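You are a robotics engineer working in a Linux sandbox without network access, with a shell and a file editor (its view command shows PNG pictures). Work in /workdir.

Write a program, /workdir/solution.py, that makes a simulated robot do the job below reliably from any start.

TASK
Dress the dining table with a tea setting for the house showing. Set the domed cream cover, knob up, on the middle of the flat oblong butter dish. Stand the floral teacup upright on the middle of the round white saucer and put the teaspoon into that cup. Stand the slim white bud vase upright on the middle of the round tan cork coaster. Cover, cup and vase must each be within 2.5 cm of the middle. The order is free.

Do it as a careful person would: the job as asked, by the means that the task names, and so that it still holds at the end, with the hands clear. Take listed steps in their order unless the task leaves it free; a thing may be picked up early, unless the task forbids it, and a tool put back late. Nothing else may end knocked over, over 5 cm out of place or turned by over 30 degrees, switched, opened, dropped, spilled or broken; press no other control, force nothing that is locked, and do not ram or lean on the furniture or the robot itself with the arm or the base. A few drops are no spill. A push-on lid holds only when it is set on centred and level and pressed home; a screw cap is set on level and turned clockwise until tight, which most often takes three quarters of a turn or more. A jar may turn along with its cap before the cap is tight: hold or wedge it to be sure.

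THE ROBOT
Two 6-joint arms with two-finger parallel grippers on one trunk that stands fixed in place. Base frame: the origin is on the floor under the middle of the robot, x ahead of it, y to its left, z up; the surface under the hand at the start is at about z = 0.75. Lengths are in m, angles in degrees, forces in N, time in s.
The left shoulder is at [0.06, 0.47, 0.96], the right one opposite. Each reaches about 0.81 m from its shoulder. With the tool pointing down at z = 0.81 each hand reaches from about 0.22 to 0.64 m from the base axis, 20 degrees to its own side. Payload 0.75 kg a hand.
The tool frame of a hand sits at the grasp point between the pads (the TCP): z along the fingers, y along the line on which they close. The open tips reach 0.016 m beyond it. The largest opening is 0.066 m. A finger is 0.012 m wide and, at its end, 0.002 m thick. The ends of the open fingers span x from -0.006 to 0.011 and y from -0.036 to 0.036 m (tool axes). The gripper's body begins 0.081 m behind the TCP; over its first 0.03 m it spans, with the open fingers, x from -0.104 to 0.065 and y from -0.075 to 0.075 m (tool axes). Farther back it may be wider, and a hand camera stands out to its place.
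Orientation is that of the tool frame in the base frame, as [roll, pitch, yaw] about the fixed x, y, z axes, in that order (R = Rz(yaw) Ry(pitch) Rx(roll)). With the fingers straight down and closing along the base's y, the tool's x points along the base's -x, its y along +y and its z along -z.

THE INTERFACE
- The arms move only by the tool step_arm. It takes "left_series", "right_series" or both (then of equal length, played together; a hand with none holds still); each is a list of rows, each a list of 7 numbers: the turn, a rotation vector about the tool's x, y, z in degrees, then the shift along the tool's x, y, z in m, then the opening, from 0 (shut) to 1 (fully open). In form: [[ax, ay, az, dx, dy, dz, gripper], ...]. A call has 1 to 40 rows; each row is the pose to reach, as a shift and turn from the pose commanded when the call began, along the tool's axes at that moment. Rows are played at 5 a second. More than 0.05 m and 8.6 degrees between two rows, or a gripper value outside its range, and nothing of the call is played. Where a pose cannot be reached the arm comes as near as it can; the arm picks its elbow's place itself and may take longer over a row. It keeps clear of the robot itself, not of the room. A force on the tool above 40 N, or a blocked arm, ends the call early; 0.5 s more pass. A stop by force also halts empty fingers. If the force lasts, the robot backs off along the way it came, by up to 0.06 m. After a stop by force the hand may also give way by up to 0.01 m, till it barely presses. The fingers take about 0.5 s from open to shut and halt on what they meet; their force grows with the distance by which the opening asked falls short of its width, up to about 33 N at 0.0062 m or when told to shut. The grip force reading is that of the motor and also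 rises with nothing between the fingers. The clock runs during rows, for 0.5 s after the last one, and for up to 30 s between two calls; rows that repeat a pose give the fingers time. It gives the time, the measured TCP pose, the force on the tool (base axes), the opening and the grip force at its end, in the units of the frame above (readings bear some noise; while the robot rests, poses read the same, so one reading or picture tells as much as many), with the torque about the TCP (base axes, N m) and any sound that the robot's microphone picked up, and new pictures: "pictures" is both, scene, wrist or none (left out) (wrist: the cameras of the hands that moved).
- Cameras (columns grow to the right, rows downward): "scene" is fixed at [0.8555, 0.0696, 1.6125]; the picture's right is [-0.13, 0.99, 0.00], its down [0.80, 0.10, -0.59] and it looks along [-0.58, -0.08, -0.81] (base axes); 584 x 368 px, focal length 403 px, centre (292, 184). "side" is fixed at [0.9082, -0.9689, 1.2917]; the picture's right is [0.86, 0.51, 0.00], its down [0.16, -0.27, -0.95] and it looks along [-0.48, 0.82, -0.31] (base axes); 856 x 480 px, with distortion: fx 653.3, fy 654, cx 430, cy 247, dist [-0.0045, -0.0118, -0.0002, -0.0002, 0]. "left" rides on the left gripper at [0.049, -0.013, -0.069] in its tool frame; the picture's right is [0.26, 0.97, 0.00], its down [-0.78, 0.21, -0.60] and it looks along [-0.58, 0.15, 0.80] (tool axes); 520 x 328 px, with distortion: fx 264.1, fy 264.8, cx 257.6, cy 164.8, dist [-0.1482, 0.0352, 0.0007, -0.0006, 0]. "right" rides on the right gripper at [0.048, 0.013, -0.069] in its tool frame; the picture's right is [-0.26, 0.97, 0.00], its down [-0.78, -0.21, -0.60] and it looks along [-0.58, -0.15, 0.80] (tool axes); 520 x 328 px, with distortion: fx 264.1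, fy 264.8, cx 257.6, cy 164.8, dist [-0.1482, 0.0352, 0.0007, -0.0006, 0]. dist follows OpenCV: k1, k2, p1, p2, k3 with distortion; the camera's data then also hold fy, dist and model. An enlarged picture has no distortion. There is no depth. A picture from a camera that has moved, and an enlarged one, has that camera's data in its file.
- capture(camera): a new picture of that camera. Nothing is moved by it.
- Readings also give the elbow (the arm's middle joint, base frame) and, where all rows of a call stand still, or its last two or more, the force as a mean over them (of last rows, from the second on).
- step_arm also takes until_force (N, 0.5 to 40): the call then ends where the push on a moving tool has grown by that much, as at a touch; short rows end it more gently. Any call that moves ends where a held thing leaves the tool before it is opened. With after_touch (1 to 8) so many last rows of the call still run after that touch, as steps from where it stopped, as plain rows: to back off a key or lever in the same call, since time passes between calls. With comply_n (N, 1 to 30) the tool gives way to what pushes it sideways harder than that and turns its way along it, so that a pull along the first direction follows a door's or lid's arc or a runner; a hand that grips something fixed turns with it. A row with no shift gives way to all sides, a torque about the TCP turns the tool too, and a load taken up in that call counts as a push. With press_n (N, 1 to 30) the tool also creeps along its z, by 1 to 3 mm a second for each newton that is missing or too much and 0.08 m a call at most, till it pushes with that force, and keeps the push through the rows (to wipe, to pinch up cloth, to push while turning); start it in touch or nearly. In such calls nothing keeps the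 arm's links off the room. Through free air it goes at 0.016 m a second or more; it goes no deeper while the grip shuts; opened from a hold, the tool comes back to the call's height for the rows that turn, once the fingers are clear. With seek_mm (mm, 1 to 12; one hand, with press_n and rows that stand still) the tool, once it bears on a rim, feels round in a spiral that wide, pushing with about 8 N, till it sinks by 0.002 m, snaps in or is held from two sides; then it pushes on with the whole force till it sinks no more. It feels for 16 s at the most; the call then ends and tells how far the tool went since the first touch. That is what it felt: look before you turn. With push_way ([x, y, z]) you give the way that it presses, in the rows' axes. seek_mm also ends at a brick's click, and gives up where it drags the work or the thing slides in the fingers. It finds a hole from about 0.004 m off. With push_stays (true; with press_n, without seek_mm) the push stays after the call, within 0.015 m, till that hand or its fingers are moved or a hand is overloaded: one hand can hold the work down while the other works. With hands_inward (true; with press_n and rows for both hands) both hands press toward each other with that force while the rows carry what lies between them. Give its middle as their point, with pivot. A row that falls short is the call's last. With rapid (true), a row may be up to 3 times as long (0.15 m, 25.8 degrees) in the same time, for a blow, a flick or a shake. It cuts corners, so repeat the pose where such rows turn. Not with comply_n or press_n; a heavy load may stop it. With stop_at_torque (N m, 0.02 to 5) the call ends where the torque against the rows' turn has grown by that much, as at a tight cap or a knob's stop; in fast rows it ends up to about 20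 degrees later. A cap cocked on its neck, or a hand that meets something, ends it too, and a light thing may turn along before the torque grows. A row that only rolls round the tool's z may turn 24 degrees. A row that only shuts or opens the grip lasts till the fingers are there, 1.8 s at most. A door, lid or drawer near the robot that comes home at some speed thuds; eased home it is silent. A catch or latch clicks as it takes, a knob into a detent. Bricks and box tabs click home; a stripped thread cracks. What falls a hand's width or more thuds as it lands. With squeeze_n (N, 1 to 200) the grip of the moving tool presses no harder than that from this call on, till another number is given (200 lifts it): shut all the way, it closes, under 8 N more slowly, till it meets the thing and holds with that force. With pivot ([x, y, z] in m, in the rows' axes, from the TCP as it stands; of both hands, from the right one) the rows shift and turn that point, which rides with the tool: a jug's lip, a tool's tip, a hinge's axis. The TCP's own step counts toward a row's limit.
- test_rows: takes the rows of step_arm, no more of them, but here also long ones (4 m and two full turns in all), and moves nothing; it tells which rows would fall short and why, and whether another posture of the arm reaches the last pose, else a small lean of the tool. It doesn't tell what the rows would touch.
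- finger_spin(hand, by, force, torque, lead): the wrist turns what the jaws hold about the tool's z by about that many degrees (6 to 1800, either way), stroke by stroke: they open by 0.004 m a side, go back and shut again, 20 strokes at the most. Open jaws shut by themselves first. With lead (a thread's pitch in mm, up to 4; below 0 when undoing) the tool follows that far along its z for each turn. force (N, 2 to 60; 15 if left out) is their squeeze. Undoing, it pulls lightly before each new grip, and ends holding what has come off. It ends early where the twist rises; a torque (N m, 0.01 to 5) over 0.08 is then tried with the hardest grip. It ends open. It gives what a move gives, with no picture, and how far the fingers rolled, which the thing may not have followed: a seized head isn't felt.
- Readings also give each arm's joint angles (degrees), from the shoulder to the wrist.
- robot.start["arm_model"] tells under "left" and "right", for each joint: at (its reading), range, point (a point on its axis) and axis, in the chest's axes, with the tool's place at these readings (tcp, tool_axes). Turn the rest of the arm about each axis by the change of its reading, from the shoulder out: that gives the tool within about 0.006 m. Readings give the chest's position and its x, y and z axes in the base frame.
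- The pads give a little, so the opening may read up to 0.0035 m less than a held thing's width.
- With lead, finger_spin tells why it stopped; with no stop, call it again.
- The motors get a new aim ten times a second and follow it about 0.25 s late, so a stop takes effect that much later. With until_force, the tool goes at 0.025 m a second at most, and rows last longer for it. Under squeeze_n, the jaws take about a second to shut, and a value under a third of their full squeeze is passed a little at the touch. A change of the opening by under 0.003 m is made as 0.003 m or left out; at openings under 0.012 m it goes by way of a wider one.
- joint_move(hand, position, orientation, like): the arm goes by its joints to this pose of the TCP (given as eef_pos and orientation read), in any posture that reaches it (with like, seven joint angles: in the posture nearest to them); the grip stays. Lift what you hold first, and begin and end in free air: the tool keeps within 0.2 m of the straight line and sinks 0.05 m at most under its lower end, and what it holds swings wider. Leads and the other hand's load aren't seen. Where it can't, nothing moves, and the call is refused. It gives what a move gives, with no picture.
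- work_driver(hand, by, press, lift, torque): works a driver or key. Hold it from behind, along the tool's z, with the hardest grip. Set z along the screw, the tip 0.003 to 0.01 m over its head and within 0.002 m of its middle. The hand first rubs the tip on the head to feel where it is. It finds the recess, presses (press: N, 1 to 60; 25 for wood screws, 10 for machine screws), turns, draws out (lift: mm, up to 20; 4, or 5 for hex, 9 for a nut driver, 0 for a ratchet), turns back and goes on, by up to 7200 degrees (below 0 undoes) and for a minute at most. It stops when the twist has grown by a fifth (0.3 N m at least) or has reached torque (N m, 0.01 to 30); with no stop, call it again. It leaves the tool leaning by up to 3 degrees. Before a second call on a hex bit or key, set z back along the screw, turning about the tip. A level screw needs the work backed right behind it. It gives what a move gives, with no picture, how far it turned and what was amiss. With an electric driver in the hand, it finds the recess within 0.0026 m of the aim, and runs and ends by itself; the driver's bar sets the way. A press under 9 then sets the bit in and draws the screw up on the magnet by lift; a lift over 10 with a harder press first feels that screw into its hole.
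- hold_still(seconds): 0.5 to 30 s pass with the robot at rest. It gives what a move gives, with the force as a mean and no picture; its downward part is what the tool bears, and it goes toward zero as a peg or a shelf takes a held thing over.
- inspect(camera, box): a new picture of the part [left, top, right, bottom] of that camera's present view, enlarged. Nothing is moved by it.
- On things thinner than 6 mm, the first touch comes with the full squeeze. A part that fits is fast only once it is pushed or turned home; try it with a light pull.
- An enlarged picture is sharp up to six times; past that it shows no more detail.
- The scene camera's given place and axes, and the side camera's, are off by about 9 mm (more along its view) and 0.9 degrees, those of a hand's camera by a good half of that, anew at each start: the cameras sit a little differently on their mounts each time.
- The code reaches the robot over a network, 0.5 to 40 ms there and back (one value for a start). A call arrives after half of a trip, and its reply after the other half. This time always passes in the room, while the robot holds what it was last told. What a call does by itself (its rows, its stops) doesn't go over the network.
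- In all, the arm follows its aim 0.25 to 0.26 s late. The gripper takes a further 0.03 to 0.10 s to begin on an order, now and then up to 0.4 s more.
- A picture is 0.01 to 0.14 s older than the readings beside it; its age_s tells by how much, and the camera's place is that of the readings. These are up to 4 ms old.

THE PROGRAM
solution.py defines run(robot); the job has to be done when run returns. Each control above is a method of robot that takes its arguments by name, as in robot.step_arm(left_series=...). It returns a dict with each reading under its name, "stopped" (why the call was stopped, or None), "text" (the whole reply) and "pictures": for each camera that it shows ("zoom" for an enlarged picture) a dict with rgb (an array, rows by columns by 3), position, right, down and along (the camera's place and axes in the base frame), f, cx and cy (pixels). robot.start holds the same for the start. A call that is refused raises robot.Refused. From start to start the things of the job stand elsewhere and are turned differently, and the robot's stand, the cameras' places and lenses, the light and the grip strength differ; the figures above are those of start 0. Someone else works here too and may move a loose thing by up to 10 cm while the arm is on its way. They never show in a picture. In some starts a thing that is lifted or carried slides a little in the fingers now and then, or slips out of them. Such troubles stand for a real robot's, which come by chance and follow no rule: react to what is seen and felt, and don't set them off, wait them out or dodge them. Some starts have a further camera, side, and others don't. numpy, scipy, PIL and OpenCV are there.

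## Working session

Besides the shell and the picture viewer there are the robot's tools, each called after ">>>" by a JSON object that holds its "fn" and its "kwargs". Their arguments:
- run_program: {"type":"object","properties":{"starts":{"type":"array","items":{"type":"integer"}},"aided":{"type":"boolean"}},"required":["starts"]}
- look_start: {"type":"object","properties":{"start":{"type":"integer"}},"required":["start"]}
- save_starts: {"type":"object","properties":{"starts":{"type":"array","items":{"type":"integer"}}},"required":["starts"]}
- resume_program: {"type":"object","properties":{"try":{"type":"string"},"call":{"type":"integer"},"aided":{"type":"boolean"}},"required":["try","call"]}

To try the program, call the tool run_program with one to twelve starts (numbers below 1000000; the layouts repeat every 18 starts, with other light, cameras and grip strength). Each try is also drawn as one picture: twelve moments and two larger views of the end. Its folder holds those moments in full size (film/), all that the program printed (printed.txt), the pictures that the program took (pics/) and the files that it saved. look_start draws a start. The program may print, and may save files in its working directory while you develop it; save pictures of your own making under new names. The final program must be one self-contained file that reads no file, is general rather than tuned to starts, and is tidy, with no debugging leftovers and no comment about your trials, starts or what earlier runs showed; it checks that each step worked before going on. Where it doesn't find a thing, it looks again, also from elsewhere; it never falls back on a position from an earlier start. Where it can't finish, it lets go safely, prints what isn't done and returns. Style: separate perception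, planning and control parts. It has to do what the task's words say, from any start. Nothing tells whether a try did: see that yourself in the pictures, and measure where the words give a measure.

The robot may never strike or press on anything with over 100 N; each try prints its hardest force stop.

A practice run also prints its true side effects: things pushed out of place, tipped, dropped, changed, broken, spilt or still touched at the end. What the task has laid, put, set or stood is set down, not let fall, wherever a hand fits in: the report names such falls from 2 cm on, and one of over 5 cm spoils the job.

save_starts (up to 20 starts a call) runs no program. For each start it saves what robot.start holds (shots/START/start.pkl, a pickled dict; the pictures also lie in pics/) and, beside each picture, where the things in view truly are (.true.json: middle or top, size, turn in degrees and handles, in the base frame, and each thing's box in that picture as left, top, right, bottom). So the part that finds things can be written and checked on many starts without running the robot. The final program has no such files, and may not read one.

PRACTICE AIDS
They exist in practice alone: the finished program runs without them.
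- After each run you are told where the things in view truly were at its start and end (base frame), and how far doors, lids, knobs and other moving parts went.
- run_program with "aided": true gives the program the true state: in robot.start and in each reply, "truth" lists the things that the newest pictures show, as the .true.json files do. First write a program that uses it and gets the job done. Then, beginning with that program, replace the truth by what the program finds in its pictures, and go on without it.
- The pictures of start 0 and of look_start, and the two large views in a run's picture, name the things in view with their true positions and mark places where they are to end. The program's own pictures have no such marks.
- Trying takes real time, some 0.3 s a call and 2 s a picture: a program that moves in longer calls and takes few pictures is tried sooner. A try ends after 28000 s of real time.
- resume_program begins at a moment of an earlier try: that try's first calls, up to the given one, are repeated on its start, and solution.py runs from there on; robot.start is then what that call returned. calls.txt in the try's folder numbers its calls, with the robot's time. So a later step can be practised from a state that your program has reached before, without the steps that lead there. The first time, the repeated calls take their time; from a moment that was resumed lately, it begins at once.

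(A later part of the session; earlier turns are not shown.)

View /workdir/runs/040_start227/pics/132_zoom.png

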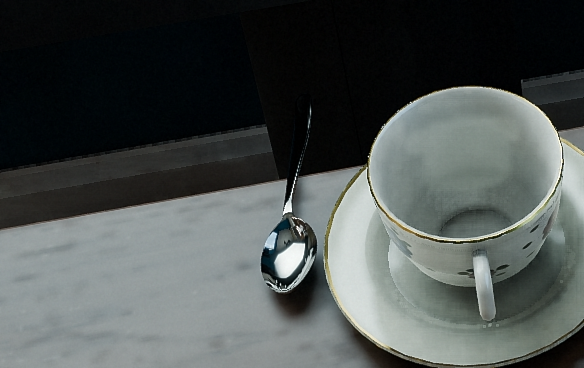

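```bash
cd /workdir && cat dev/x_debug.py; echo ------; cat dev/again.py; echo -----; cat dev/t_tip.py; echo ----; cat dev/build.py; sed -n 100,215p runs/040_start227/calls.txt | awk '{printf "%s %s %s | ", $1,$2,$4} END {print ""}'
```

```text
# ---------------------------------------------------------------- debug wrappers (dev only)
import time as _time, pickle as _pickle, traceback as _tb
_NAMES={'butter dish lid':'cover','floral teacup':'cup','teaspoon':'spoon','bud vase':'vase','coaster':'coaster','gold-rimmed saucer':'saucer','butter dish':'dish'}
_log=open('log.txt','w'); _S={'n':0,'truth':{},'t':0,'calls':0}
np.set_printoptions(suppress=True,precision=1,linewidth=220)
def _p(*a): print(f"[{_S['calls']} {_S['t']:.0f}s]",*a,file=_log,flush=True)
_print=print
class _Robot:
    def __init__(s,r): s._r=r; s.start=r.start; s.Refused=r.Refused; s._take(r.start)
    def _take(s,rep):
        _S['t']=rep.get('time',_S['t'])
        for o in rep.get('truth') or []:
            if o['name'] in _NAMES and 'centre' in o: 
                k=_NAMES[o['name']]; old=_S['truth'].get(k); _S['truth'][k]=o
                if old and k not in _S.get('busy',()) and length(np.subtract(old['centre'],o['centre']))>0.004: _p('MOVED',k,old['centre'],'->',o['centre'],'yaw',old.get('yaw'),o.get('yaw'),'tilt',o.get('tilt'))
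        if rep.get('stopped'): _p('STOPPED',rep['stopped'],'|',rep['text'][:300].replace('\n',' '))
        for l in rep.get('text','').split('\n'):
            if any(w in l.lower() for w in ('sound','heard','thud','short')): _p('TEXT',l[:200])
    def __getattr__(s,k):
        f=getattr(s._r,k)
        def g(**kw):
            rep=f(**kw); _S['calls']+=1; s._take(rep)
            if _S.get('rec') is not None and k in ('capture','inspect'): _S['rec'].append((k,kw,_pack(list(rep['pictures'].values())[0])))
            return rep
        return g
def _draw(view,poses):
    im=np.ascontiguousarray((255*(np.clip(view.image,0,255)/255)**0.8).astype(np.uint8))
    for name in poses:
        o=seen_outline(view,name,poses,90)
        for p in view.pixels(carry(poses[name],o.points)):
            x,y=np.round(p).astype(int)
            if 0<=x<im.shape[1] and 0<=y<im.shape[0]: im[y:y+2,x:x+2]=(255,0,0)
    return cv2.resize(im,(600,368))
_MID={'cover':(0,0,.0372),'cup':(.0143,0,.033),'vase':(0,0,.075),'spoon':(0,0,.0068),'dish':(0,0,.0075),'saucer':(0,0,.0078),'coaster':(0,0,.003)}
_commit=Scene.commit
def _c(self,views,poses):
    before={s:h.pose for s,h in self.hands.items()}; grips={s:h.grip for s,h in self.hands.items()}
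    _commit(self,views,poses); _S['n']+=1; n=_S['n']
    cv2.imwrite(f'look{n:02d}.jpg',np.hstack([_draw(v,poses) for v in views[:3]])[...,::-1])
    _S['busy']=[h.held for h in self.hands.values()]
    _p(f'LOOK {n}',' '.join(f"{name[:3]}:"+'/'.join(('%d'%(e*100) if s>0.15 else '-') for s,e in [evidence(v,name,poses) for v in views]) for name in poses))
    for v in views:
        if v.camera in self.hands:
            h=self.hands[v.camera]; sc=[1e3,1e3,1e3,57,57,57]
            _p('   ',v.camera,'corr',difference(h.pose,before[v.camera])*sc,f'w {h.width*1e3:.1f}',*(['grip',difference(h.grip,grips[v.camera])[3:]*57,(carry(h.grip,_MID[h.held])-carry(grips[v.camera],_MID[h.held]))*1e3,f'tilt {tilt_of(poses[h.held]):.1f}'] if h.held else []))
    if _S['truth']:
        e={k:(carry(poses[k],_MID[k])-_S['truth'][k]['centre'])*1e3 for k in poses if k in _S['truth']}
        g=np.median(list(e.values()),0)*[1,1,0]
        _p('    err',g,' '.join(f"{k[:3]}{x-g}"+(f"t{_S['truth'][k].get('tilt')}" if _S['truth'][k].get('tilt') else '') for k,x in e.items() if length(x-g)>3 or _S['truth'][k].get('tilt')))
Scene.commit=_c
def _wrap(f,show):
    def g(*a,**k):
        t=_time.process_time()
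        try: r=f(*a,**k)
        except Setback as e: _p('SETBACK in',f.__name__,e); raise
        if f.__name__!='check_hold': _p(f.__name__,show(r,*a),f'cpu {_time.process_time()-t:.1f}')
        return r
    return g
Scene.find=_wrap(Scene.find,lambda r,s,v,n,sp,*a:f'{n} spots {len(sp)} -> {None if r[0] is None else np.round(r[0][:3,3]*1e3)} {r[1]:.2f}')
_show=lambda r,s,n,*a:f'{n if isinstance(n,str) else n.held} '+('none' if not r else f'{r[0].side} goal {np.round(r[2][:3,3]*1e3)} tilt {180-tilt_of(r[2]@r[1]):.0f} q {np.degrees(r[0].joints_for(r[2]@r[1])[0]).round()}')
Planner.plan=_wrap(Planner.plan,_show); Planner.aside=_wrap(Planner.aside,_show)
Planner.safest_path=_wrap(Planner.safest_path,lambda r,s,h,g:'heights '+' '.join('%d'%round((lowest(h.held,T@h.grip)-TABLE_Z)*100) for T in r))
_go=Hand.go
def _g(self,poses,*a,**k):
    _go(self,poses,*a,**k); _S['gaps']=_S.get('gaps',[])[-4:]+[np.round(difference(poses[-1],self.pose)[:3]*1e3,1).tolist()]
Hand.go=_g
_reach=Hand.reach
def reach(self,*a):
    try: _reach(self,*a)
    except Setback: _p('GAPS',_S.get('gaps'),'q',np.degrees(self.joints),'sag',np.degrees(self.sag)); raise
Hand.reach=reach
Hand.reach=_wrap(Hand.reach,lambda r,h,T,*a:f'miss {difference(T,h.pose)*[1e3,1e3,1e3,57,57,57]}')
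Hand.shut=_wrap(Hand.shut,lambda r,h:f'width {h.width*1e3:.1f} z {h.pose[2,3]*1e3:.1f} tips {room_below(h.pose,h.width,{})*1e3:.1f} sag {np.degrees(h.sag)}')
Hand.open=_wrap(Hand.open,lambda r,h,o:f'width {h.width*1e3:.1f} z {h.pose[2,3]*1e3:.1f}')
for _n in ('pick_up','deliver','set_down','bring','put_back','check_hold'): globals()[_n]=_wrap(globals()[_n],lambda r,*a:'ok')
def _pack(p): return {**{k:v for k,v in p.items() if k!='rgb'},'png':cv2.imencode('.png',np.ascontiguousarray(p['rgb']))[1]}
_vinit=View.__init__
def _vi(self,picture,*a): _vinit(self,picture,*a); self.picture=picture
View.__init__=_vi
def _state(sc):
    d={k:v for k,v in sc.__dict__.items() if k not in ('robot','hands','fixed','lenses','overview','before_spoon')}
    d['fixed']={k:(b.pose,b.prior,b.doubt) for k,b in sc.fixed.items()}
    d['lenses']={k:{**p,'rgb':p['rgb'].shape} for k,p in sc.lenses.items()}
    d['hands']={s:{k:v for k,v in h.__dict__.items() if k not in ('robot','arm')} for s,h in sc.hands.items()}
    d['start']={k:v for k,v in sc.robot.start.items() if k in ('arm_model','chest position','chest axes')}
    o=sc.overview
    d['overview']=None if o is None else (_pack(o.picture),o.carrier.pose,o.change is not None)
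    d['before_spoon']=None if sc.before_spoon is None else cv2.imencode('.png',np.clip(sc.before_spoon+0.5,0,255).astype(np.uint8))[1]
    return _pickle.dumps(d)
def _record(f):
    def g(self,*a):
        st=_state(self); _S['rec']=[]
        r=f(self,*a)
        _pickle.dump(dict(kind=f.__name__,args=[x.side if isinstance(x,Hand) else x for x in a],state=st,calls=_S['rec'],truth=dict(_S['truth']),result=r),open(f"state{_S['n']:02d}.pkl",'wb')); _S['rec']=None
        return r
    return g
Scene.look=_record(Scene.look); Scene.survey=_record(Scene.survey)
_run=run
def run(robot):
    try: _run(_Robot(robot))
    except Exception: _p(_tb.format_exc()); raise
    _print('end:',' '.join(f"{k} {apart(frame(_S['truth'][k]['centre'])@frame(rotation=turn('z',_S['truth'][k]['yaw']))@frame(np.negative(_MID[k])),frame(_S['truth'][b]['centre']))*1e3:.0f}" for k,b in BASES.items() if k in _S['truth'] and b in _S['truth']))
    _print('looks',_S['n'],'cpu',round(_time.process_time()))
------
"""Replay a recorded look or survey with the present code."""
from util import *
import sol,glob,re,os
np.set_printoptions(suppress=True,precision=1,linewidth=220)
MID={'cover':(0,0,.0372),'cup':(.0143,0,.033),'vase':(0,0,.075),'spoon':(0,0,.0068),'dish':(0,0,.0075),'saucer':(0,0,.0078),'coaster':(0,0,.003)}
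def unpack(p): return {**p,'rgb':cv2.imdecode(p['png'],1)}
class Robot:
    def __init__(s,d,start): s.calls,s.start,s.made=d['calls'],start,0
    def capture(s,camera):
        for k,kw,p in s.calls:
            if k=='capture' and kw['camera']==camera: return {'pictures':{camera:unpack(p)}}
        raise KeyError(camera)
    def inspect(s,camera,box):
        box=np.array(box,float); zs=[(abs(np.array(kw['box'])-box).max(),p) for k,kw,p in s.calls if k=='inspect']
        best=min(zs,key=lambda z:z[0],default=None)
        if best and best[0]<0.25*(box[3]-box[1]): return {'pictures':{'zoom':unpack(best[1])}}
        s.made+=1
        try: p=s.capture(camera)['pictures'][camera]
        except KeyError: return {'pictures':{'zoom':unpack(best[1])}}
        k=p['rgb'].shape[0]/(box[3]-box[1]); l,t,r,b=box.astype(int)
        return {'pictures':{'zoom':{**p,'rgb':cv2.resize(p['rgb'][t:b,l:r],None,fx=k,fy=k,interpolation=cv2.INTER_CUBIC),'f':p['f']*k,'cx':(p['cx']-l)*k,'cy':(p['cy']-t)*k}}}
def load(path):
    d=pickle.load(open(path,'rb')); st=pickle.loads(d['state']); r=Robot(d,st.pop('start'))
    hands={}
    for side,v in st.pop('hands').items():
        h=hands[side]=Hand.__new__(Hand); h.__dict__.update(v); h.robot,h.arm=r,Arm(r.start,side)
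    r.start['pictures']={k:{**p,'rgb':np.zeros(p['rgb'],np.uint8)} for k,p in st.pop('lenses').items()}
    sc=Scene(r,hands)
    for k,(pose,prior,doubt) in st.pop('fixed').items(): sc.fixed[k]=Belief(prior,doubt); sc.fixed[k].pose=pose
    o,b=st.pop('overview'),st.pop('before_spoon'); sc.__dict__.update(st)
    if b is not None: sc.before_spoon=cv2.imdecode(b,1).astype(np.float32)
    if o:
        sc.overview=View(unpack(o[0]),Belief(o[1])); sc.overview.camera='scene'
        if o[2]: sc.overview.change=sc.overview.contrast_with(sc.before_spoon)
    if not any(kw['camera']=='side' for _,kw,_ in d['calls']): sc.fixed.pop('side',None)
    commit=sc.commit
    def c(views,poses): sc.views,sc.fitted=views,poses; commit(views,poses)
    sc.commit=c
    args=[hands[d['args'][0]]]+d['args'][1:] if d['args'] else []
    return sc,d,args
def again(path):
    sc,d,args=load(path); sc.result=getattr(sc,d['kind'])(*args); return sc,d,args
def errors(poses,truth):
    e={k:(carry(poses[k],MID[k])-truth[k]['centre'])*1e3 for k in poses if k in truth}
    g=np.median(list(e.values()),0)*[1,1,0]
    return {k:x-g for k,x in e.items()}
def report(sc,d):
    s=' '.join(f"{n[:3]}:"+'/'.join(('%d'%(e*100) if s>0.15 else '-') for s,e in [evidence(v,n,sc.fitted) for v in sc.views]) for n in sc.fitted)
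    return s+' | '+' '.join(f"{k[:3]}{x} t{tilt_of(sc.fitted[k]):.0f}/{d['truth'][k].get('tilt',0)}" for k,x in errors(sc.fitted,d['truth']).items() if length(x)>3)
if __name__=='__main__':
    for p in sys.argv[1:]:
        t=time.process_time(); sc,d,args=again(p); print(p,d['kind'],d['args'][:2],'was',d['result'],'now',sc.result,report(sc,d),f'{time.process_time()-t:.1f}s')
    montage([draw(v,sc.fitted) for v in sc.views],2,'/tmp/again.png')
-----
from again import *
for p in sys.argv[1:]:
    sc,d,args=load(p); T=d['truth']['spoon']
    views=[]; sc.overview=sc.view('scene')
    if sc.before_spoon is not None: sc.overview.change=sc.overview.contrast_with(sc.before_spoon)
    sc.poses.pop('spoon',None)
    for v in (sc.overview,sc.view('left'),sc.view('right')):
        views.append(v); sc.align(v); sc.poses=sc.register(views,0.02)
    g=np.median([carry(sc.poses[k],MID[k])-d['truth'][k]['centre'] for k in sc.poses],0)*[1,1,0]
    c=np.array(T['centre'])+g; views.append(sc.view('scene',c,0.09)); others=sc.others('spoon')
    print(p,T['centre'],T['yaw'],T.get('tilt'))
    for tip in (0,4,8,12):
        pose=standing(*c[:2],T['yaw'])@frame((0.047,0,0))@frame(rotation=turn('y',-tip))@frame((-0.047,0,0))
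        for tilt in (0.01,3):
            b=Belief(pose,spread((0.01,0.01,0.0015 if tilt>1 else 1e-4),(tilt,tilt,15)))
            adjust([b],matcher(views,{'spoon':b},others),(3,2,2,1.5,1.5))
            P={**others,'spoon':b.pose}
            print('  tip',tip,tilt,'->',np.round(Rotation.from_matrix(b.pose[:3,:3]).as_euler('xyz',degrees=True)),(carry(b.pose,MID['spoon'])-c)*1e3,'cred %.2f'%sc.credence(views,'spoon',b.pose),[(round(s,1),round(e,2)) for s,e in [evidence(v,'spoon',P) for v in views]],'nov %.2f'%novelty(sc.overview,'spoon',P))
    montage([draw(v,P) for v in views],2,'/tmp/again.png')
----
import glob,sys
parts=[open(f).read().strip('\n') for f in sorted(glob.glob('/workdir/src/*.py'))]
text='\n\n\n'.join(parts)+'\n'
open('/workdir/dev/sol.py','w').write(text)
if len(sys.argv)>1:
    for extra in sys.argv[1:]: text+='\n\n'+open(f'/workdir/dev/{extra}.py').read()
open('/workdir/solution.py','w').write(text)
100 186.4 step_arm | 101 187.9 step_arm | 102 188.0 capture | 103 188.0 capture | 104 194.1 step_arm | 105 196.0 step_arm | 106 197.4 step_arm | 107 200.3 step_arm | 108 206.0 step_arm | 109 210.8 step_arm | 110 210.8 capture | 111 210.8 capture | 112 210.9 capture | 113 212.9 capture | 114 227.4 inspect | 115 227.8 inspect | 116 228.3 inspect | 117 228.5 inspect | 118 232.1 inspect | 119 232.3 inspect | 120 262.4 inspect | 121 262.8 inspect | 122 263.2 inspect | 123 263.5 inspect | 124 263.7 inspect | 125 267.4 inspect | 126 267.8 inspect | 127 271.6 inspect | 128 272.1 inspect | 129 272.4 inspect | 130 275.0 inspect | 131 277.8 inspect | 132 280.7 inspect | 133 283.6 inspect | 134 286.4 inspect | 135 294.3 step_arm | 136 298.4 step_arm | 137 298.5 capture | 138 298.5 capture | 139 300.6 step_arm | 140 301.9 step_arm | 141 303.2 step_arm | 142 303.2 capture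 | 143 303.3 capture | 144 306.8 step_arm | 145 308.1 step_arm | 146 308.1 capture | 147 308.1 capture | 148 310.7 step_arm | 149 313.3 step_arm | 150 313.3 capture | 151 313.4 capture | 152 319.6 step_arm | 153 319.6 inspect | 154 319.6 capture | 155 322.1 step_arm | 156 322.1 inspect | 157 322.2 capture | 158 324.7 step_arm | 159 326.4 step_arm | 160 327.6 step_arm | 161 327.6 inspect | 162 327.6 capture | 163 330.4 step_arm | 164 334.2 step_arm | 165 338.7 step_arm | 166 338.7 capture | 167 338.8 capture | 168 338.8 capture | 169 340.6 capture | 170 354.2 inspect | 171 354.5 inspect | 172 354.7 inspect | 173 355.0 inspect | 174 355.3 inspect | 175 359.0 inspect | 176 359.2 inspect | 177 389.2 inspect | 178 389.6 inspect | 179 390.0 inspect | 180 390.5 inspect | 181 390.8 inspect | 182 394.4 inspect | 183 394.7 inspect | 184 398.1 inspect | 185 398.4 inspect | 186 398.9 inspect | 187 401.7 inspect | 188 404.2 inspect | 189 407.1 inspect | 190 409.9 inspect | 191 412.7 inspect | 192 419.8 step_arm | 193 423.0 step_arm | 194 423.0 capture | 195 423.0 capture | 196 423.0 capture | 197 424.8 capture | 198 438.9 inspect | 199 439.3 inspect | 200 439.6 inspect | 201 439.8 inspect | 202 443.3 inspect | 203 443.6 inspect | 204 473.6 inspect | 205 473.9 inspect | 206 474.2 inspect | 207 477.9 inspect | 208 478.3 inspect | 209 482.0 inspect | 210 482.5 inspect | 211 485.2 inspect | 212 487.9 inspect | 213 490.8 inspect | 214 493.7 inspect | 215 496.5 inspect | 
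```

```bash
cd /workdir && cat src/10_shapes.py; cat dev/replay.py | head -60
```

```text
# ======================================================================================
# Models of the things and of the robot (sizes in mm)
# ======================================================================================

class Solid:
    """The convex hull of some points."""

    def __init__(self, millimetres):
        hull = ConvexHull(np.asarray(millimetres, float) / 1000)
        self.corners = hull.points[hull.vertices]
        self.planes = np.unique(hull.equations.round(5), axis=0)
        self.centre = (self.corners.min(0) + self.corners.max(0)) / 2
        self.radius = length(self.corners - self.centre).max()
        self.edges = hull.points[hull.simplices[:, [0, 1, 1, 2, 2, 0]].reshape(-1, 2)]

    def gap(self, points, limit=0.05):
        """The least distance to the points, up to the limit; negative if one is inside."""
        near = points[length(points - self.centre) < self.radius + limit]
        if not len(near):
            return limit
        return min(limit, (near @ self.planes[:, :3].T + self.planes[:, 3]).max(1).min())

    def hides(self, eye, points, margin):
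        """For each point, whether the solid, grown by the margin, lies between it and the eye."""
        rays, hidden = points - eye, np.zeros(len(points), bool)
        near = length(np.cross(rays, self.centre - eye)) < (self.radius + margin) * length(rays)
        if near.any():
            outside = self.planes[:, :3] @ eye + self.planes[:, 3] - margin
            slope = rays[near] @ self.planes[:, :3].T
            crossing = -outside / np.where(abs(slope) < 1e-9, 1e-9, slope)
            enter = np.where(slope < 0, crossing, 0).max(1)
            hidden[near] = enter < np.where(slope < 0, 1, np.minimum(crossing, 1)).min(1)
        return hidden


class Vessel(Solid):
    """A round solid that is open at the top."""

    def hides(self, eye, points, margin):
        height, mouth = self.corners[:, 2].max(), length(self.corners[:, :2]).max()
        share = (eye[2] - height) / np.maximum(eye[2] - points[:, 2:], 1e-6)
        through = length((eye + share * (points - eye))[:, :2]) < mouth - 2 * margin
        return super().hides(eye, points, margin) & ~(through & (length(points[:, :2]) < mouth))


def ring(z, half_x, half_y=None, corner=None):
    """A circle, or a rectangle with round corners, at height z."""
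    half_y = half_x if half_y is None else half_y
    corner = half_y if corner is None else corner
    arcs = []
    for quarter, signs in enumerate([(1, 1), (-1, 1), (-1, -1), (1, -1)]):
        angles = np.radians(90 * quarter + np.linspace(0, 90, 9))
        middle = np.multiply(signs, (half_x - corner, half_y - corner))
        arcs.append(middle + corner * np.c_[np.cos(angles), np.sin(angles)])
    return np.c_[np.vstack(arcs), np.full(36, z)]


def loft(*rings, kind=Solid):
    return kind(np.vstack([ring(*sizes) for sizes in rings]))


def chain(sections):
    """The solids between each cross-section and the next."""
    return [Solid(np.vstack(pair)) for pair in zip(sections, sections[1:])]


def box(xs, ys, zs):
    return Solid(grid(xs, ys, zs))


class Shape:
    """Convex solids that make up a thing; its origin is the middle of its foot.

    rims:   rings that show as edges from above: the mouth, and a dark floor that is seen through it.
    period: the turn about z after which it looks the same; 0 if it is round.
    tone:   "white", "tan" or "dark or shiny".
    weight: its centre of mass.
    """

    def __init__(self, solids, rims=(), period=360, tone="white", weight=(0, 0, 0)):
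        self.solids, self.period, self.tone, self.weight = solids, period, tone, np.divide(weight, 1000)
        self.rims = [points / 1000 for points in rims]
        self.corners = np.vstack([solid.corners for solid in solids])
        self.height = self.corners[:, 2].max()
        self.radius = length(self.corners[:, :2]).max()
        self.inner = abs(self.corners[:, 1]).max()
        self.middle = (self.corners.min(0) + self.corners.max(0)) / 2 * (1, 1, 0)
        self.flat = self.height < 0.02
        edges = np.vstack([solid.edges for solid in solids])
        points = np.vstack([edges[:, 0] + t * (edges[:, 1] - edges[:, 0]) for t in np.linspace(0, 1, 20)])
        self.skin = points[np.unique(np.round(points / 0.007), axis=0, return_index=True)[1]]
        if period == 180:   # an oblong thing is given the room for square corners
            low, high = self.corners.min(0), self.corners.max(0)
            self.skin = np.vstack([self.skin, grid((low[0], high[0]), (low[1], high[1]), [low[2]])])


def cup_shape():
    ball = grid(*[(-1, 0, 1)] * 3)
    ball *= 3.4 / np.maximum(length(ball), 1)[:, None]
    handle = [(42, 55), (57.6, 58.3), (65.3, 53.7), (68, 41.6), (53.4, 25), (36, 19.7)]
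    body = [loft((0, 23.2), (7, 23.2)), loft((7, 23.2), (15, 34.6), (38.3, 42.2), (66, 44.3), kind=Vessel)]
    return Shape(body + chain([ball + (x, 0, z) for x, z in handle]), [ring(66, 44.3), ring(4, 19.5)],
                 weight=(4, 0, 30))


def spoon_shape():
    """The bowl is at +x."""
    stem = [(-70, 1.8, 1.8), (-66, 3.7, 1.3), (-50, 4.2, 0.7), (-20, 2.6, 6.1), (18, 1.6, 12.5), (26, 2.4, 11.5)]
    sections = [grid([x], (-half, half), (z - 1.1, z + 1.1)) for x, half, z in stem]
    cos, sin = np.cos(np.radians(np.arange(0, 360, 15))), np.sin(np.radians(np.arange(0, 360, 15)))
    bowl = [np.c_[47 + 23 * size * cos, 13.9 * size * sin * (1 - 0.07 * cos), np.full(24, z)]
            for size, z in ((1, 9.5), (0.7, 3.8), (0.3, 0))]
    return Shape(chain(sections) + [Solid(np.vstack(bowl))], tone="dark or shiny", weight=(22, 0, 7))


# In the order of the search: a thing with a plain outline comes after those that may be mistaken for it.
SHAPES = {
    "dish": Shape([loft((13, 94.7, 59, 30.5), (15, 94.7, 59, 30.5))], period=180),
    "saucer": Shape([loft((12.3, 71.4), (15.6, 69))], period=0),
    "cover": Shape([loft((0, 75, 43, 17), (39.5, 72.8, 40.6, 17), (52.5, 63.7, 33, 13)),
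                    loft((52, 6), (62, 5.5)),
                    loft((62, 5.5), (66, 11.5), (72, 10.5), (74.5, 6))], period=180, weight=(0, 0, 32)),
    "vase": Shape([loft((0, 22.3), (30, 30), (70, 27), (115, 13.6)),
                   loft((115, 13.6), (149, 16.5), (150, 15.5))], [ring(150, 12.8)], period=0, weight=(0, 0, 58)),
    "cup": cup_shape(),
    "coaster": Shape([loft((0, 49.6), (5, 49.6), (6, 47.7))], period=0, tone="tan"),
    "spoon": spoon_shape(),
}

FLOORS = {"dish": 0.006, "saucer": 0.005, "coaster": 0.006}       # the heights at which they bear a thing
BRIMS = {"dish": 0.013, "saucer": 0.036, "coaster": 0.001}        # the widths of the slopes around these floors
BASES = {"cover": "dish", "cup": "saucer", "spoon": "cup", "vase": "coaster"}
SPOON_BOWL, SPOON_TIP = np.array([0.047, 0, 0.005]), np.array([0.070, 0, 0.009])

# The ways in which a thing can rest on the table, the proper one first.
RESTS = {name: [np.eye(4)] for name in SHAPES}
RESTS["vase"].append(frame((-0.06, 0, 0.032), turn("y", 94)))
RESTS["spoon"].append(frame((0, 0, 0.015), turn("xy", (180, 4.3))))

FULL_OPENING = 0.066
PAD_X = 0.003            # the middle of the pads, along the tool's x
TIP_Z = 0.016            # the ends of the fingers, along the tool's z
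FINGER_TIP = Shape(chain([grid((-1.9, 7.9), (0, 2.3), [16]), grid((-20, 18), (5, 23.8), [-34])]),
                   tone="dark or shiny")
FINGER = FINGER_TIP.solids + chain([grid((-20, 18), (5, 23.8), [-34]), grid((-31, 29), (5, 31), [-54]),
                                    grid((-22, 22), (0, 31), [-81])])
HAND_BODY = [box((-32, 32), (-75, 75), (-81, -114)),
             box((-36, 30), (-27, 27), (-114, -215)),
             box((-112, -36), (-24, 24), (-98, -158))]
HAND_CAMERA = box((32, 66), (-27, 27), (-64, -100))
ARM_LINK = box((-20, 325), (-35, 35), (-35, 35))
SHELF = grid((0.12, 0.16, 0.2), around(0.6, 0.01), [0.83])     # points over the shelf that bears the arms, in m


def spoon_in_cup(azimuth, roll, leaning=False):
    """The spoon in the cup's frame: just over floor and rim as it is let go, or leaning on them."""
    slope, height = (49, 0.007) if leaning else (45, 0.011)
    rotation = turn("xyz", (roll, slope, azimuth))
    return frame(turn("z", azimuth) @ (0.017, 0, height) - rotation @ SPOON_TIP, rotation)


def finger_poses(opening):
    """The two fingers in the tool frame."""
    return [frame((0, side * opening / 2, 0), np.diag([1.0, side, 1.0])) for side in (1, -1)]


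def fingers(tool, opening):
    """The fingers as bodies, which are pairs of a solid and its pose."""
    return [(solid, tool @ pose) for pose in finger_poses(opening) for solid in FINGER]


def gripper(tool, opening):
    return fingers(tool, opening) + [(solid, tool) for solid in HAND_BODY + [HAND_CAMERA]]


def bodies_of(name, pose):
    return [(solid, pose) for solid in SHAPES[name].solids]


def lowest(name, pose):
    return carry(pose, SHAPES[name].corners)[:, 2].min()


def floor_under(points, poses, margin=0.0):
    """The height of the table, or of a flat thing on it that is grown by the margin, under each point."""
    heights = np.full(len(points), TABLE_Z)
    for name in FLOORS:
        if name in poses and length(points[:, :2] - poses[name][:2, 3]).min() < SHAPES[name].radius + margin:
            depth = inset(points, carry(poses[name], SHAPES[name].corners))
            heights += (depth > -margin) * np.interp(depth, (0, BRIMS[name]), (SHAPES[name].height, FLOORS[name]))
    return heights
from util import *
import sol,glob,re,os
sol.true_mount=lambda p,m,o:m
np.set_printoptions(suppress=True,precision=1,linewidth=200)
def picture(path):
    d=json.load(open(path[:-3]+'json')); d['rgb']=np.array(Image.open(path).convert('RGB')); return d
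def replay(run,look):
    poses,views,truth=load_look(f'{run}/look{look:02d}.pkl')
    calls={int(m[2]):int(m[1]) for m in re.finditer(r'\[(\d+) \d+s\] LOOK (\d+)',open(run+'/log.txt').read())}
    zooms=[View(picture(f),views[0].carrier) for f in sorted(glob.glob(run+'/pics/*_zoom.png')) if calls.get(look-1,-20)+3<int(os.path.basename(f)[:3])<=calls[look]+30]
    r=type('R',(),{'start':shot(0)}); sc=Scene(r,{}); sc.poses=dict(poses); sc.handled=set(BASES)
    def view(camera,point=None,radius=0.13):
        ok=[z for z in zooms if z.shows(point+0.06*grid((-1,1),(-1,1),[0])).all() and z.focal*radius<1.5*184*1.1]
        v=max(ok,key=lambda z:z.focal) if ok else views[0]; v.camera='scene'; return v
    sc.view=view
    off=np.median([poses[k][:2,3]-truth[k]['centre'][:2] for k in FLOORS if k in poses],0)
    return sc,views,truth,off
def spoon_truth(t,off,poses):
    return settled('spoon',standing(*(t['centre'][:2]+off),t['yaw'])@RESTS['spoon'][t['tilt']>90],poses)
```

View /workdir/runs/040_start227/film.png

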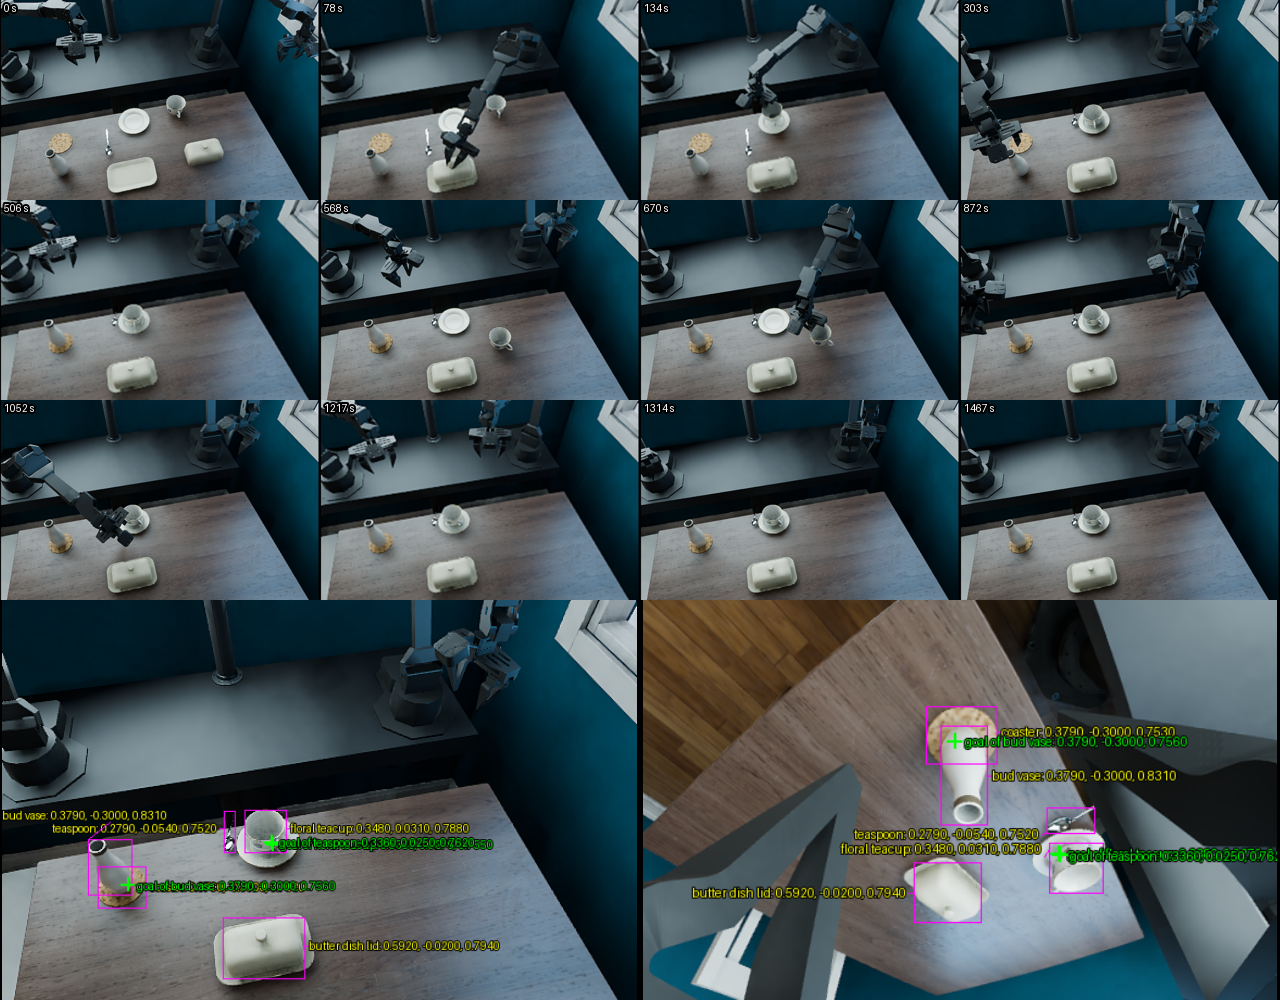

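```bash
cd /workdir && cat dev/x_drop.py; echo ----; cat dev/t_drops.py; echo ---; cat dev/t_plan.py; ls runs/*/state*.pkl | wc -l; python3 dev/build.py x_debug && wc -l solution.py
```

```text
# ---------------------------------------------------------------- own drops, to practise recovery (dev only)
_DROPS={'spoon':2,'vase':0,'cup':1,'cover':0}; _D={'left':None}; ROUNDS=26
_picked=Scene.picked_up
def _pu(self,hand,name):
    _picked(self,hand,name)
    if 'rng' not in _D: _D['rng']=np.random.default_rng(int(abs(hand.pose[0,3])*1e7))
    _D['left']=int(_D['rng'].integers(9,24)) if _DROPS[name] else None
Scene.picked_up=_pu
_play0=Hand._play
def _pl(self,aims,**o):
    if not self.held or o or _D['left'] is None: return _play0(self,aims,**o)
    if _D['left']>=len(aims): _D['left']-=len(aims); return _play0(self,aims,**o)
    k=max(1,_D['left']); _D['left']=None; _DROPS[self.held]-=1
    if self.held=='vase':
        _play0(self,aims[:k]); held,self.held=self.held,None; T=self.pose@self.grip; a=_D['rng'].uniform(0,6.3)
        G=nudged(T,[0,0,0,0.5*np.cos(a),0.5*np.sin(a),0]); G=shifted(G,(TABLE_Z+0.004-lowest('vase',G))*UP)
        self.go(line(self.pose,G@inverse(self.grip)),0.5); self.held=held; aims=[self.joints+self.sag]*3; k=1
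    aims=list(aims[:k+2]); tools=[self.arm.tool(a) for a in aims]; tools+=[tools[-1]]*2; steps=[inverse(self.command)@t for t in tools]
    rows=[[*Rotation.from_matrix(s[:3,:3]).as_rotvec(degrees=True),*s[:3,3],(0.0 if i<k else OPENINGS[self.held]/FULL_OPENING)] for i,s in enumerate(steps)]
    reply=self.robot.step_arm(**{self.side+'_series':np.array(rows[-40:]).tolist()}); self._read(reply); self.command=tools[-1]
    _S['busy']=[]; _p('DROPPED',self.held,'from',round(lowest(self.held,self.pose@self.grip)-TABLE_Z,3),(self.pose@self.grip)[:3,3]*1e3)
    raise Setback('own drop of the '+self.held)
Hand._play=_pl
def _sh(self):
    if self.held and _D['left'] is None and self.width>OPENINGS[self.held]-0.004: self.width=0.0; self.opening=OPENINGS[self.held]; return
    _shut0(self)
_shut0=Hand.shut; Hand.shut=_sh
----
from replay import *
for run in sys.argv[1:]:
    log=open(run+'/log.txt').read().split('\n')
    surveys=[(i,int(re.search(r'LOOK (\d+)',l)[1])) for i,l in enumerate(log) if re.search(r'LOOK \d+ dis:\S+/\S+/',l)]
    for d in [i for i,l in enumerate(log) if 'DROPPED spoon' in l]:
        a=[n for i,n in surveys if i<d][-1]; b=[n for i,n in surveys if i>d][0]
        sc,views,truth,off=replay(run,b); sc.overview=views[0]; views[0].change=views[0].contrast_with(load_look(f'{run}/look{a:02d}.pkl')[1][0].image)
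        sc.poses.pop('spoon',None); t=truth['spoon']; at=np.array(re.findall(r'-?[\d.]+',log[d].split('[')[-1]),float)/1e3; t0=time.time()
        P,c=sc.find(views,'spoon',spots_near(frame(at)),RESTS['spoon'])
        print(run[-11:],b,t['centre'],t['yaw'],t['tilt'],'->',*(() if P is None else ((carry(P,(0,0,.0068))-t['centre']-[*off,0])*1e3,round(yaw_of(P)),round(tilt_of(P)),f'{c:.2f} new {novelty(views[0],"spoon",{**sc.poses,"spoon":P}):.2f}',in_cup(P,sc.poses))),f'{time.time()-t0:.0f}s')
---
from util import *
import sol,os
sol.true_mount=lambda p,m,o:m
np.set_printoptions(suppress=True,precision=2,linewidth=200)
def simulate(s,poses):
    r=type('R',(),{'start':shot(s)}); hands={h:Hand(r,h) for h in HANDS}; sc=Scene(r,hands); sc.poses=poses
    sc.table_points=np.vstack([carry(pose, 0.8 * SHAPES[name].corners)[:, :2] for name, pose in layout(s).items()]+[carry(pose, 0.8 * SHAPES[name].corners)[:, :2] for name, pose in poses.items()])
    out=f'{s:2d}'; ag=Agenda(sc); ag.order=os.environ['ORDER'].split(',') if os.environ.get('ORDER') else ag.order
    for leg in range(10):
        if not ag.open_steps(): break
        t=time.time(); st=ag.advance(); room=not st; st=st or ag.make_room()
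        if not st: out+=f' | NONE {ag.open_steps()} {time.time()-t:.0f}s'; break
        name,hand,g,goal=st; tl=lambda T:round(180-tilt_of(T)); a,b=sc.poses[name]@g,goal@g
        bend=np.degrees(hand.joints_for([a,b])[0][:,2])
        awk=not any(np.allclose(g,x) for x in GRASPS[name])
        out+=f" | {'ASIDE ' if room else ''}{name[:3]}{'BOWL' if part_of(name,g)=='bowl' else '*' if awk else ''} {hand.side[0]} t{tl(a)}/{tl(b)} b{bend[0]:.0f}/{bend[1]:.0f} p{np.degrees(hand.joints_for([a,b])[0][:,4].min()):.0f}"+(f' {time.time()-t:.0f}s' if time.time()-t>3 else '')+(f' via' if is_stopover(name,goal) else '')
        if os.environ.get('PATHS'):
            sc.overview=type('O',(),{'image':None})(); keep=hand.joints,sc.poses; hand.joints=hand.joints_for(a)[0]; sc.picked_up(hand,name); path=Planner(sc).safest_path(hand,goal)
            out+=f" H{max(lowest(name,T@hand.grip)-TABLE_Z for T in path)*100:.0f} B{np.degrees(hand.joints_for(path)[0][:,2].min()):.0f}"; hand.held=None; hand.joints,sc.poses=keep
        if name=='spoon' and not is_stopover(name,goal): goal=shifted(goal,-0.003*UP)
        sc.poses={**sc.poses,**placed(name,goal,riders(name,sc.poses))}
    else: out+=' | NONE loop'
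    return out
def free(name,pose,poses):
    others={k:v for k,v in poses.items() if k!=name}
    return Room(others,FLOORS if name in('spoon',) else ()).clears(bodies_of(name,pose),0.002) and 0.3<pose[0,3]<0.72
def scenario(kind,seed):
    rng=np.random.default_rng(seed); s=seed%18; poses=layout(s)
    def seat(n): S=seats(n,poses); poses[n]=S[np.argmin([angle_between(x,poses[n]) for x in S])]
    while True:
        if kind=='moved':
            name=list(BASES)[rng.integers(4)] if rng.random()<0.75 else list(FLOORS)[rng.integers(3)]
            a=rng.uniform(0,6.3); pose=shifted(poses[name],rng.uniform(0.05,0.1)*np.array([np.cos(a),np.sin(a),0]))
            if (inset(Room(poses,[name]).points,carry(pose,SHAPES[name].corners))<-0.01).all() and 0.3<pose[0,3]<0.72: break
        else:
            name=kind; seat('cover'); seat('cup')
            p=poses[name][:2,3]+rng.random()*(poses[BASES[name]][:2,3]-poses[name][:2,3])+rng.normal(0,0.03 if name=='spoon' else 0.06,2)
            pose=settled(name,standing(*p,rng.uniform(0,360))@RESTS[name][rng.integers(2) if name=='spoon' else 1],poses)
            if free(name,pose,poses) and not in_cup(pose,poses) and (name!='spoon' or apart(pose,poses['cup'])>0.04): break
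    poses[name]=pose
    if kind=='vase': poses['spoon']=poses['cup']@spoon_in_cup(180,0,True)
    return s,poses,f'{kind} {seed} {name} {pose[:2,3]} y{yaw_of(pose@inverse(RESTS[name][-1] if tilt_of(pose)>45 else np.eye(4))):.0f} t{tilt_of(pose):.0f}:'
if __name__=='__main__':
    for k in range(int(sys.argv[2]),int(sys.argv[3])):
        s,poses,text=(k,layout(k),'') if sys.argv[1]=='plain' else scenario(sys.argv[1],k)
        print(text,simulate(s,poses),flush=True)
4875
2093 solution.py
```

>>> {"fn": "run_program", "kwargs": {"starts": [227], "aided": true}}

```text
start 227: the program ran to its end; ended at 317 s after 173 calls; force stops 0; side effects: none; picture: runs/041_start227/film.png
truly, at the start (base frame, m): butter dish lid middle [0.562, 0.286, 0.787], turned 90.0 degrees; butter dish top [0.59, -0.02, 0.756], turned 90.0 degrees; floral teacup middle [0.332, 0.23, 0.783], turned 0.0 degrees; saucer top [0.338, 0.027, 0.755], turned 65.0 degrees; teaspoon middle [0.42, -0.1, 0.757], turned 0.0 degrees; bud vase middle [0.508, -0.289, 0.825], turned 77.0 degrees; coaster top [0.379, -0.3, 0.756], turned -12.0 degrees; gold-rimmed saucer middle [0.338, 0.027, 0.759], turned 65.0 degrees; coaster middle [0.379, -0.3, 0.753], turned -12.0 degrees
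truly, at the end (base frame, m): butter dish lid middle [0.593, -0.021, 0.794], turned 90.0 degrees; floral teacup middle [0.348, 0.029, 0.788], turned 6.0 degrees; saucer top [0.338, 0.027, 0.755], turned 65.0 degrees; teaspoon middle [0.316, 0.054, 0.812], turned -53.0 degrees; bud vase middle [0.377, -0.3, 0.831], turned 78.0 degrees; coaster top [0.379, -0.3, 0.756], turned -12.0 degrees; coaster middle [0.379, -0.3, 0.753], turned -12.0 degrees
the table has changed on the way to the spoon
done: set the cover on the butter dish
done: stand the cup on the saucer
done: put the spoon into the cup
done: stand the vase on the coaster
end: cover 3 cup 4 spoon 41 vase 2
looks 36 cpu 101
```

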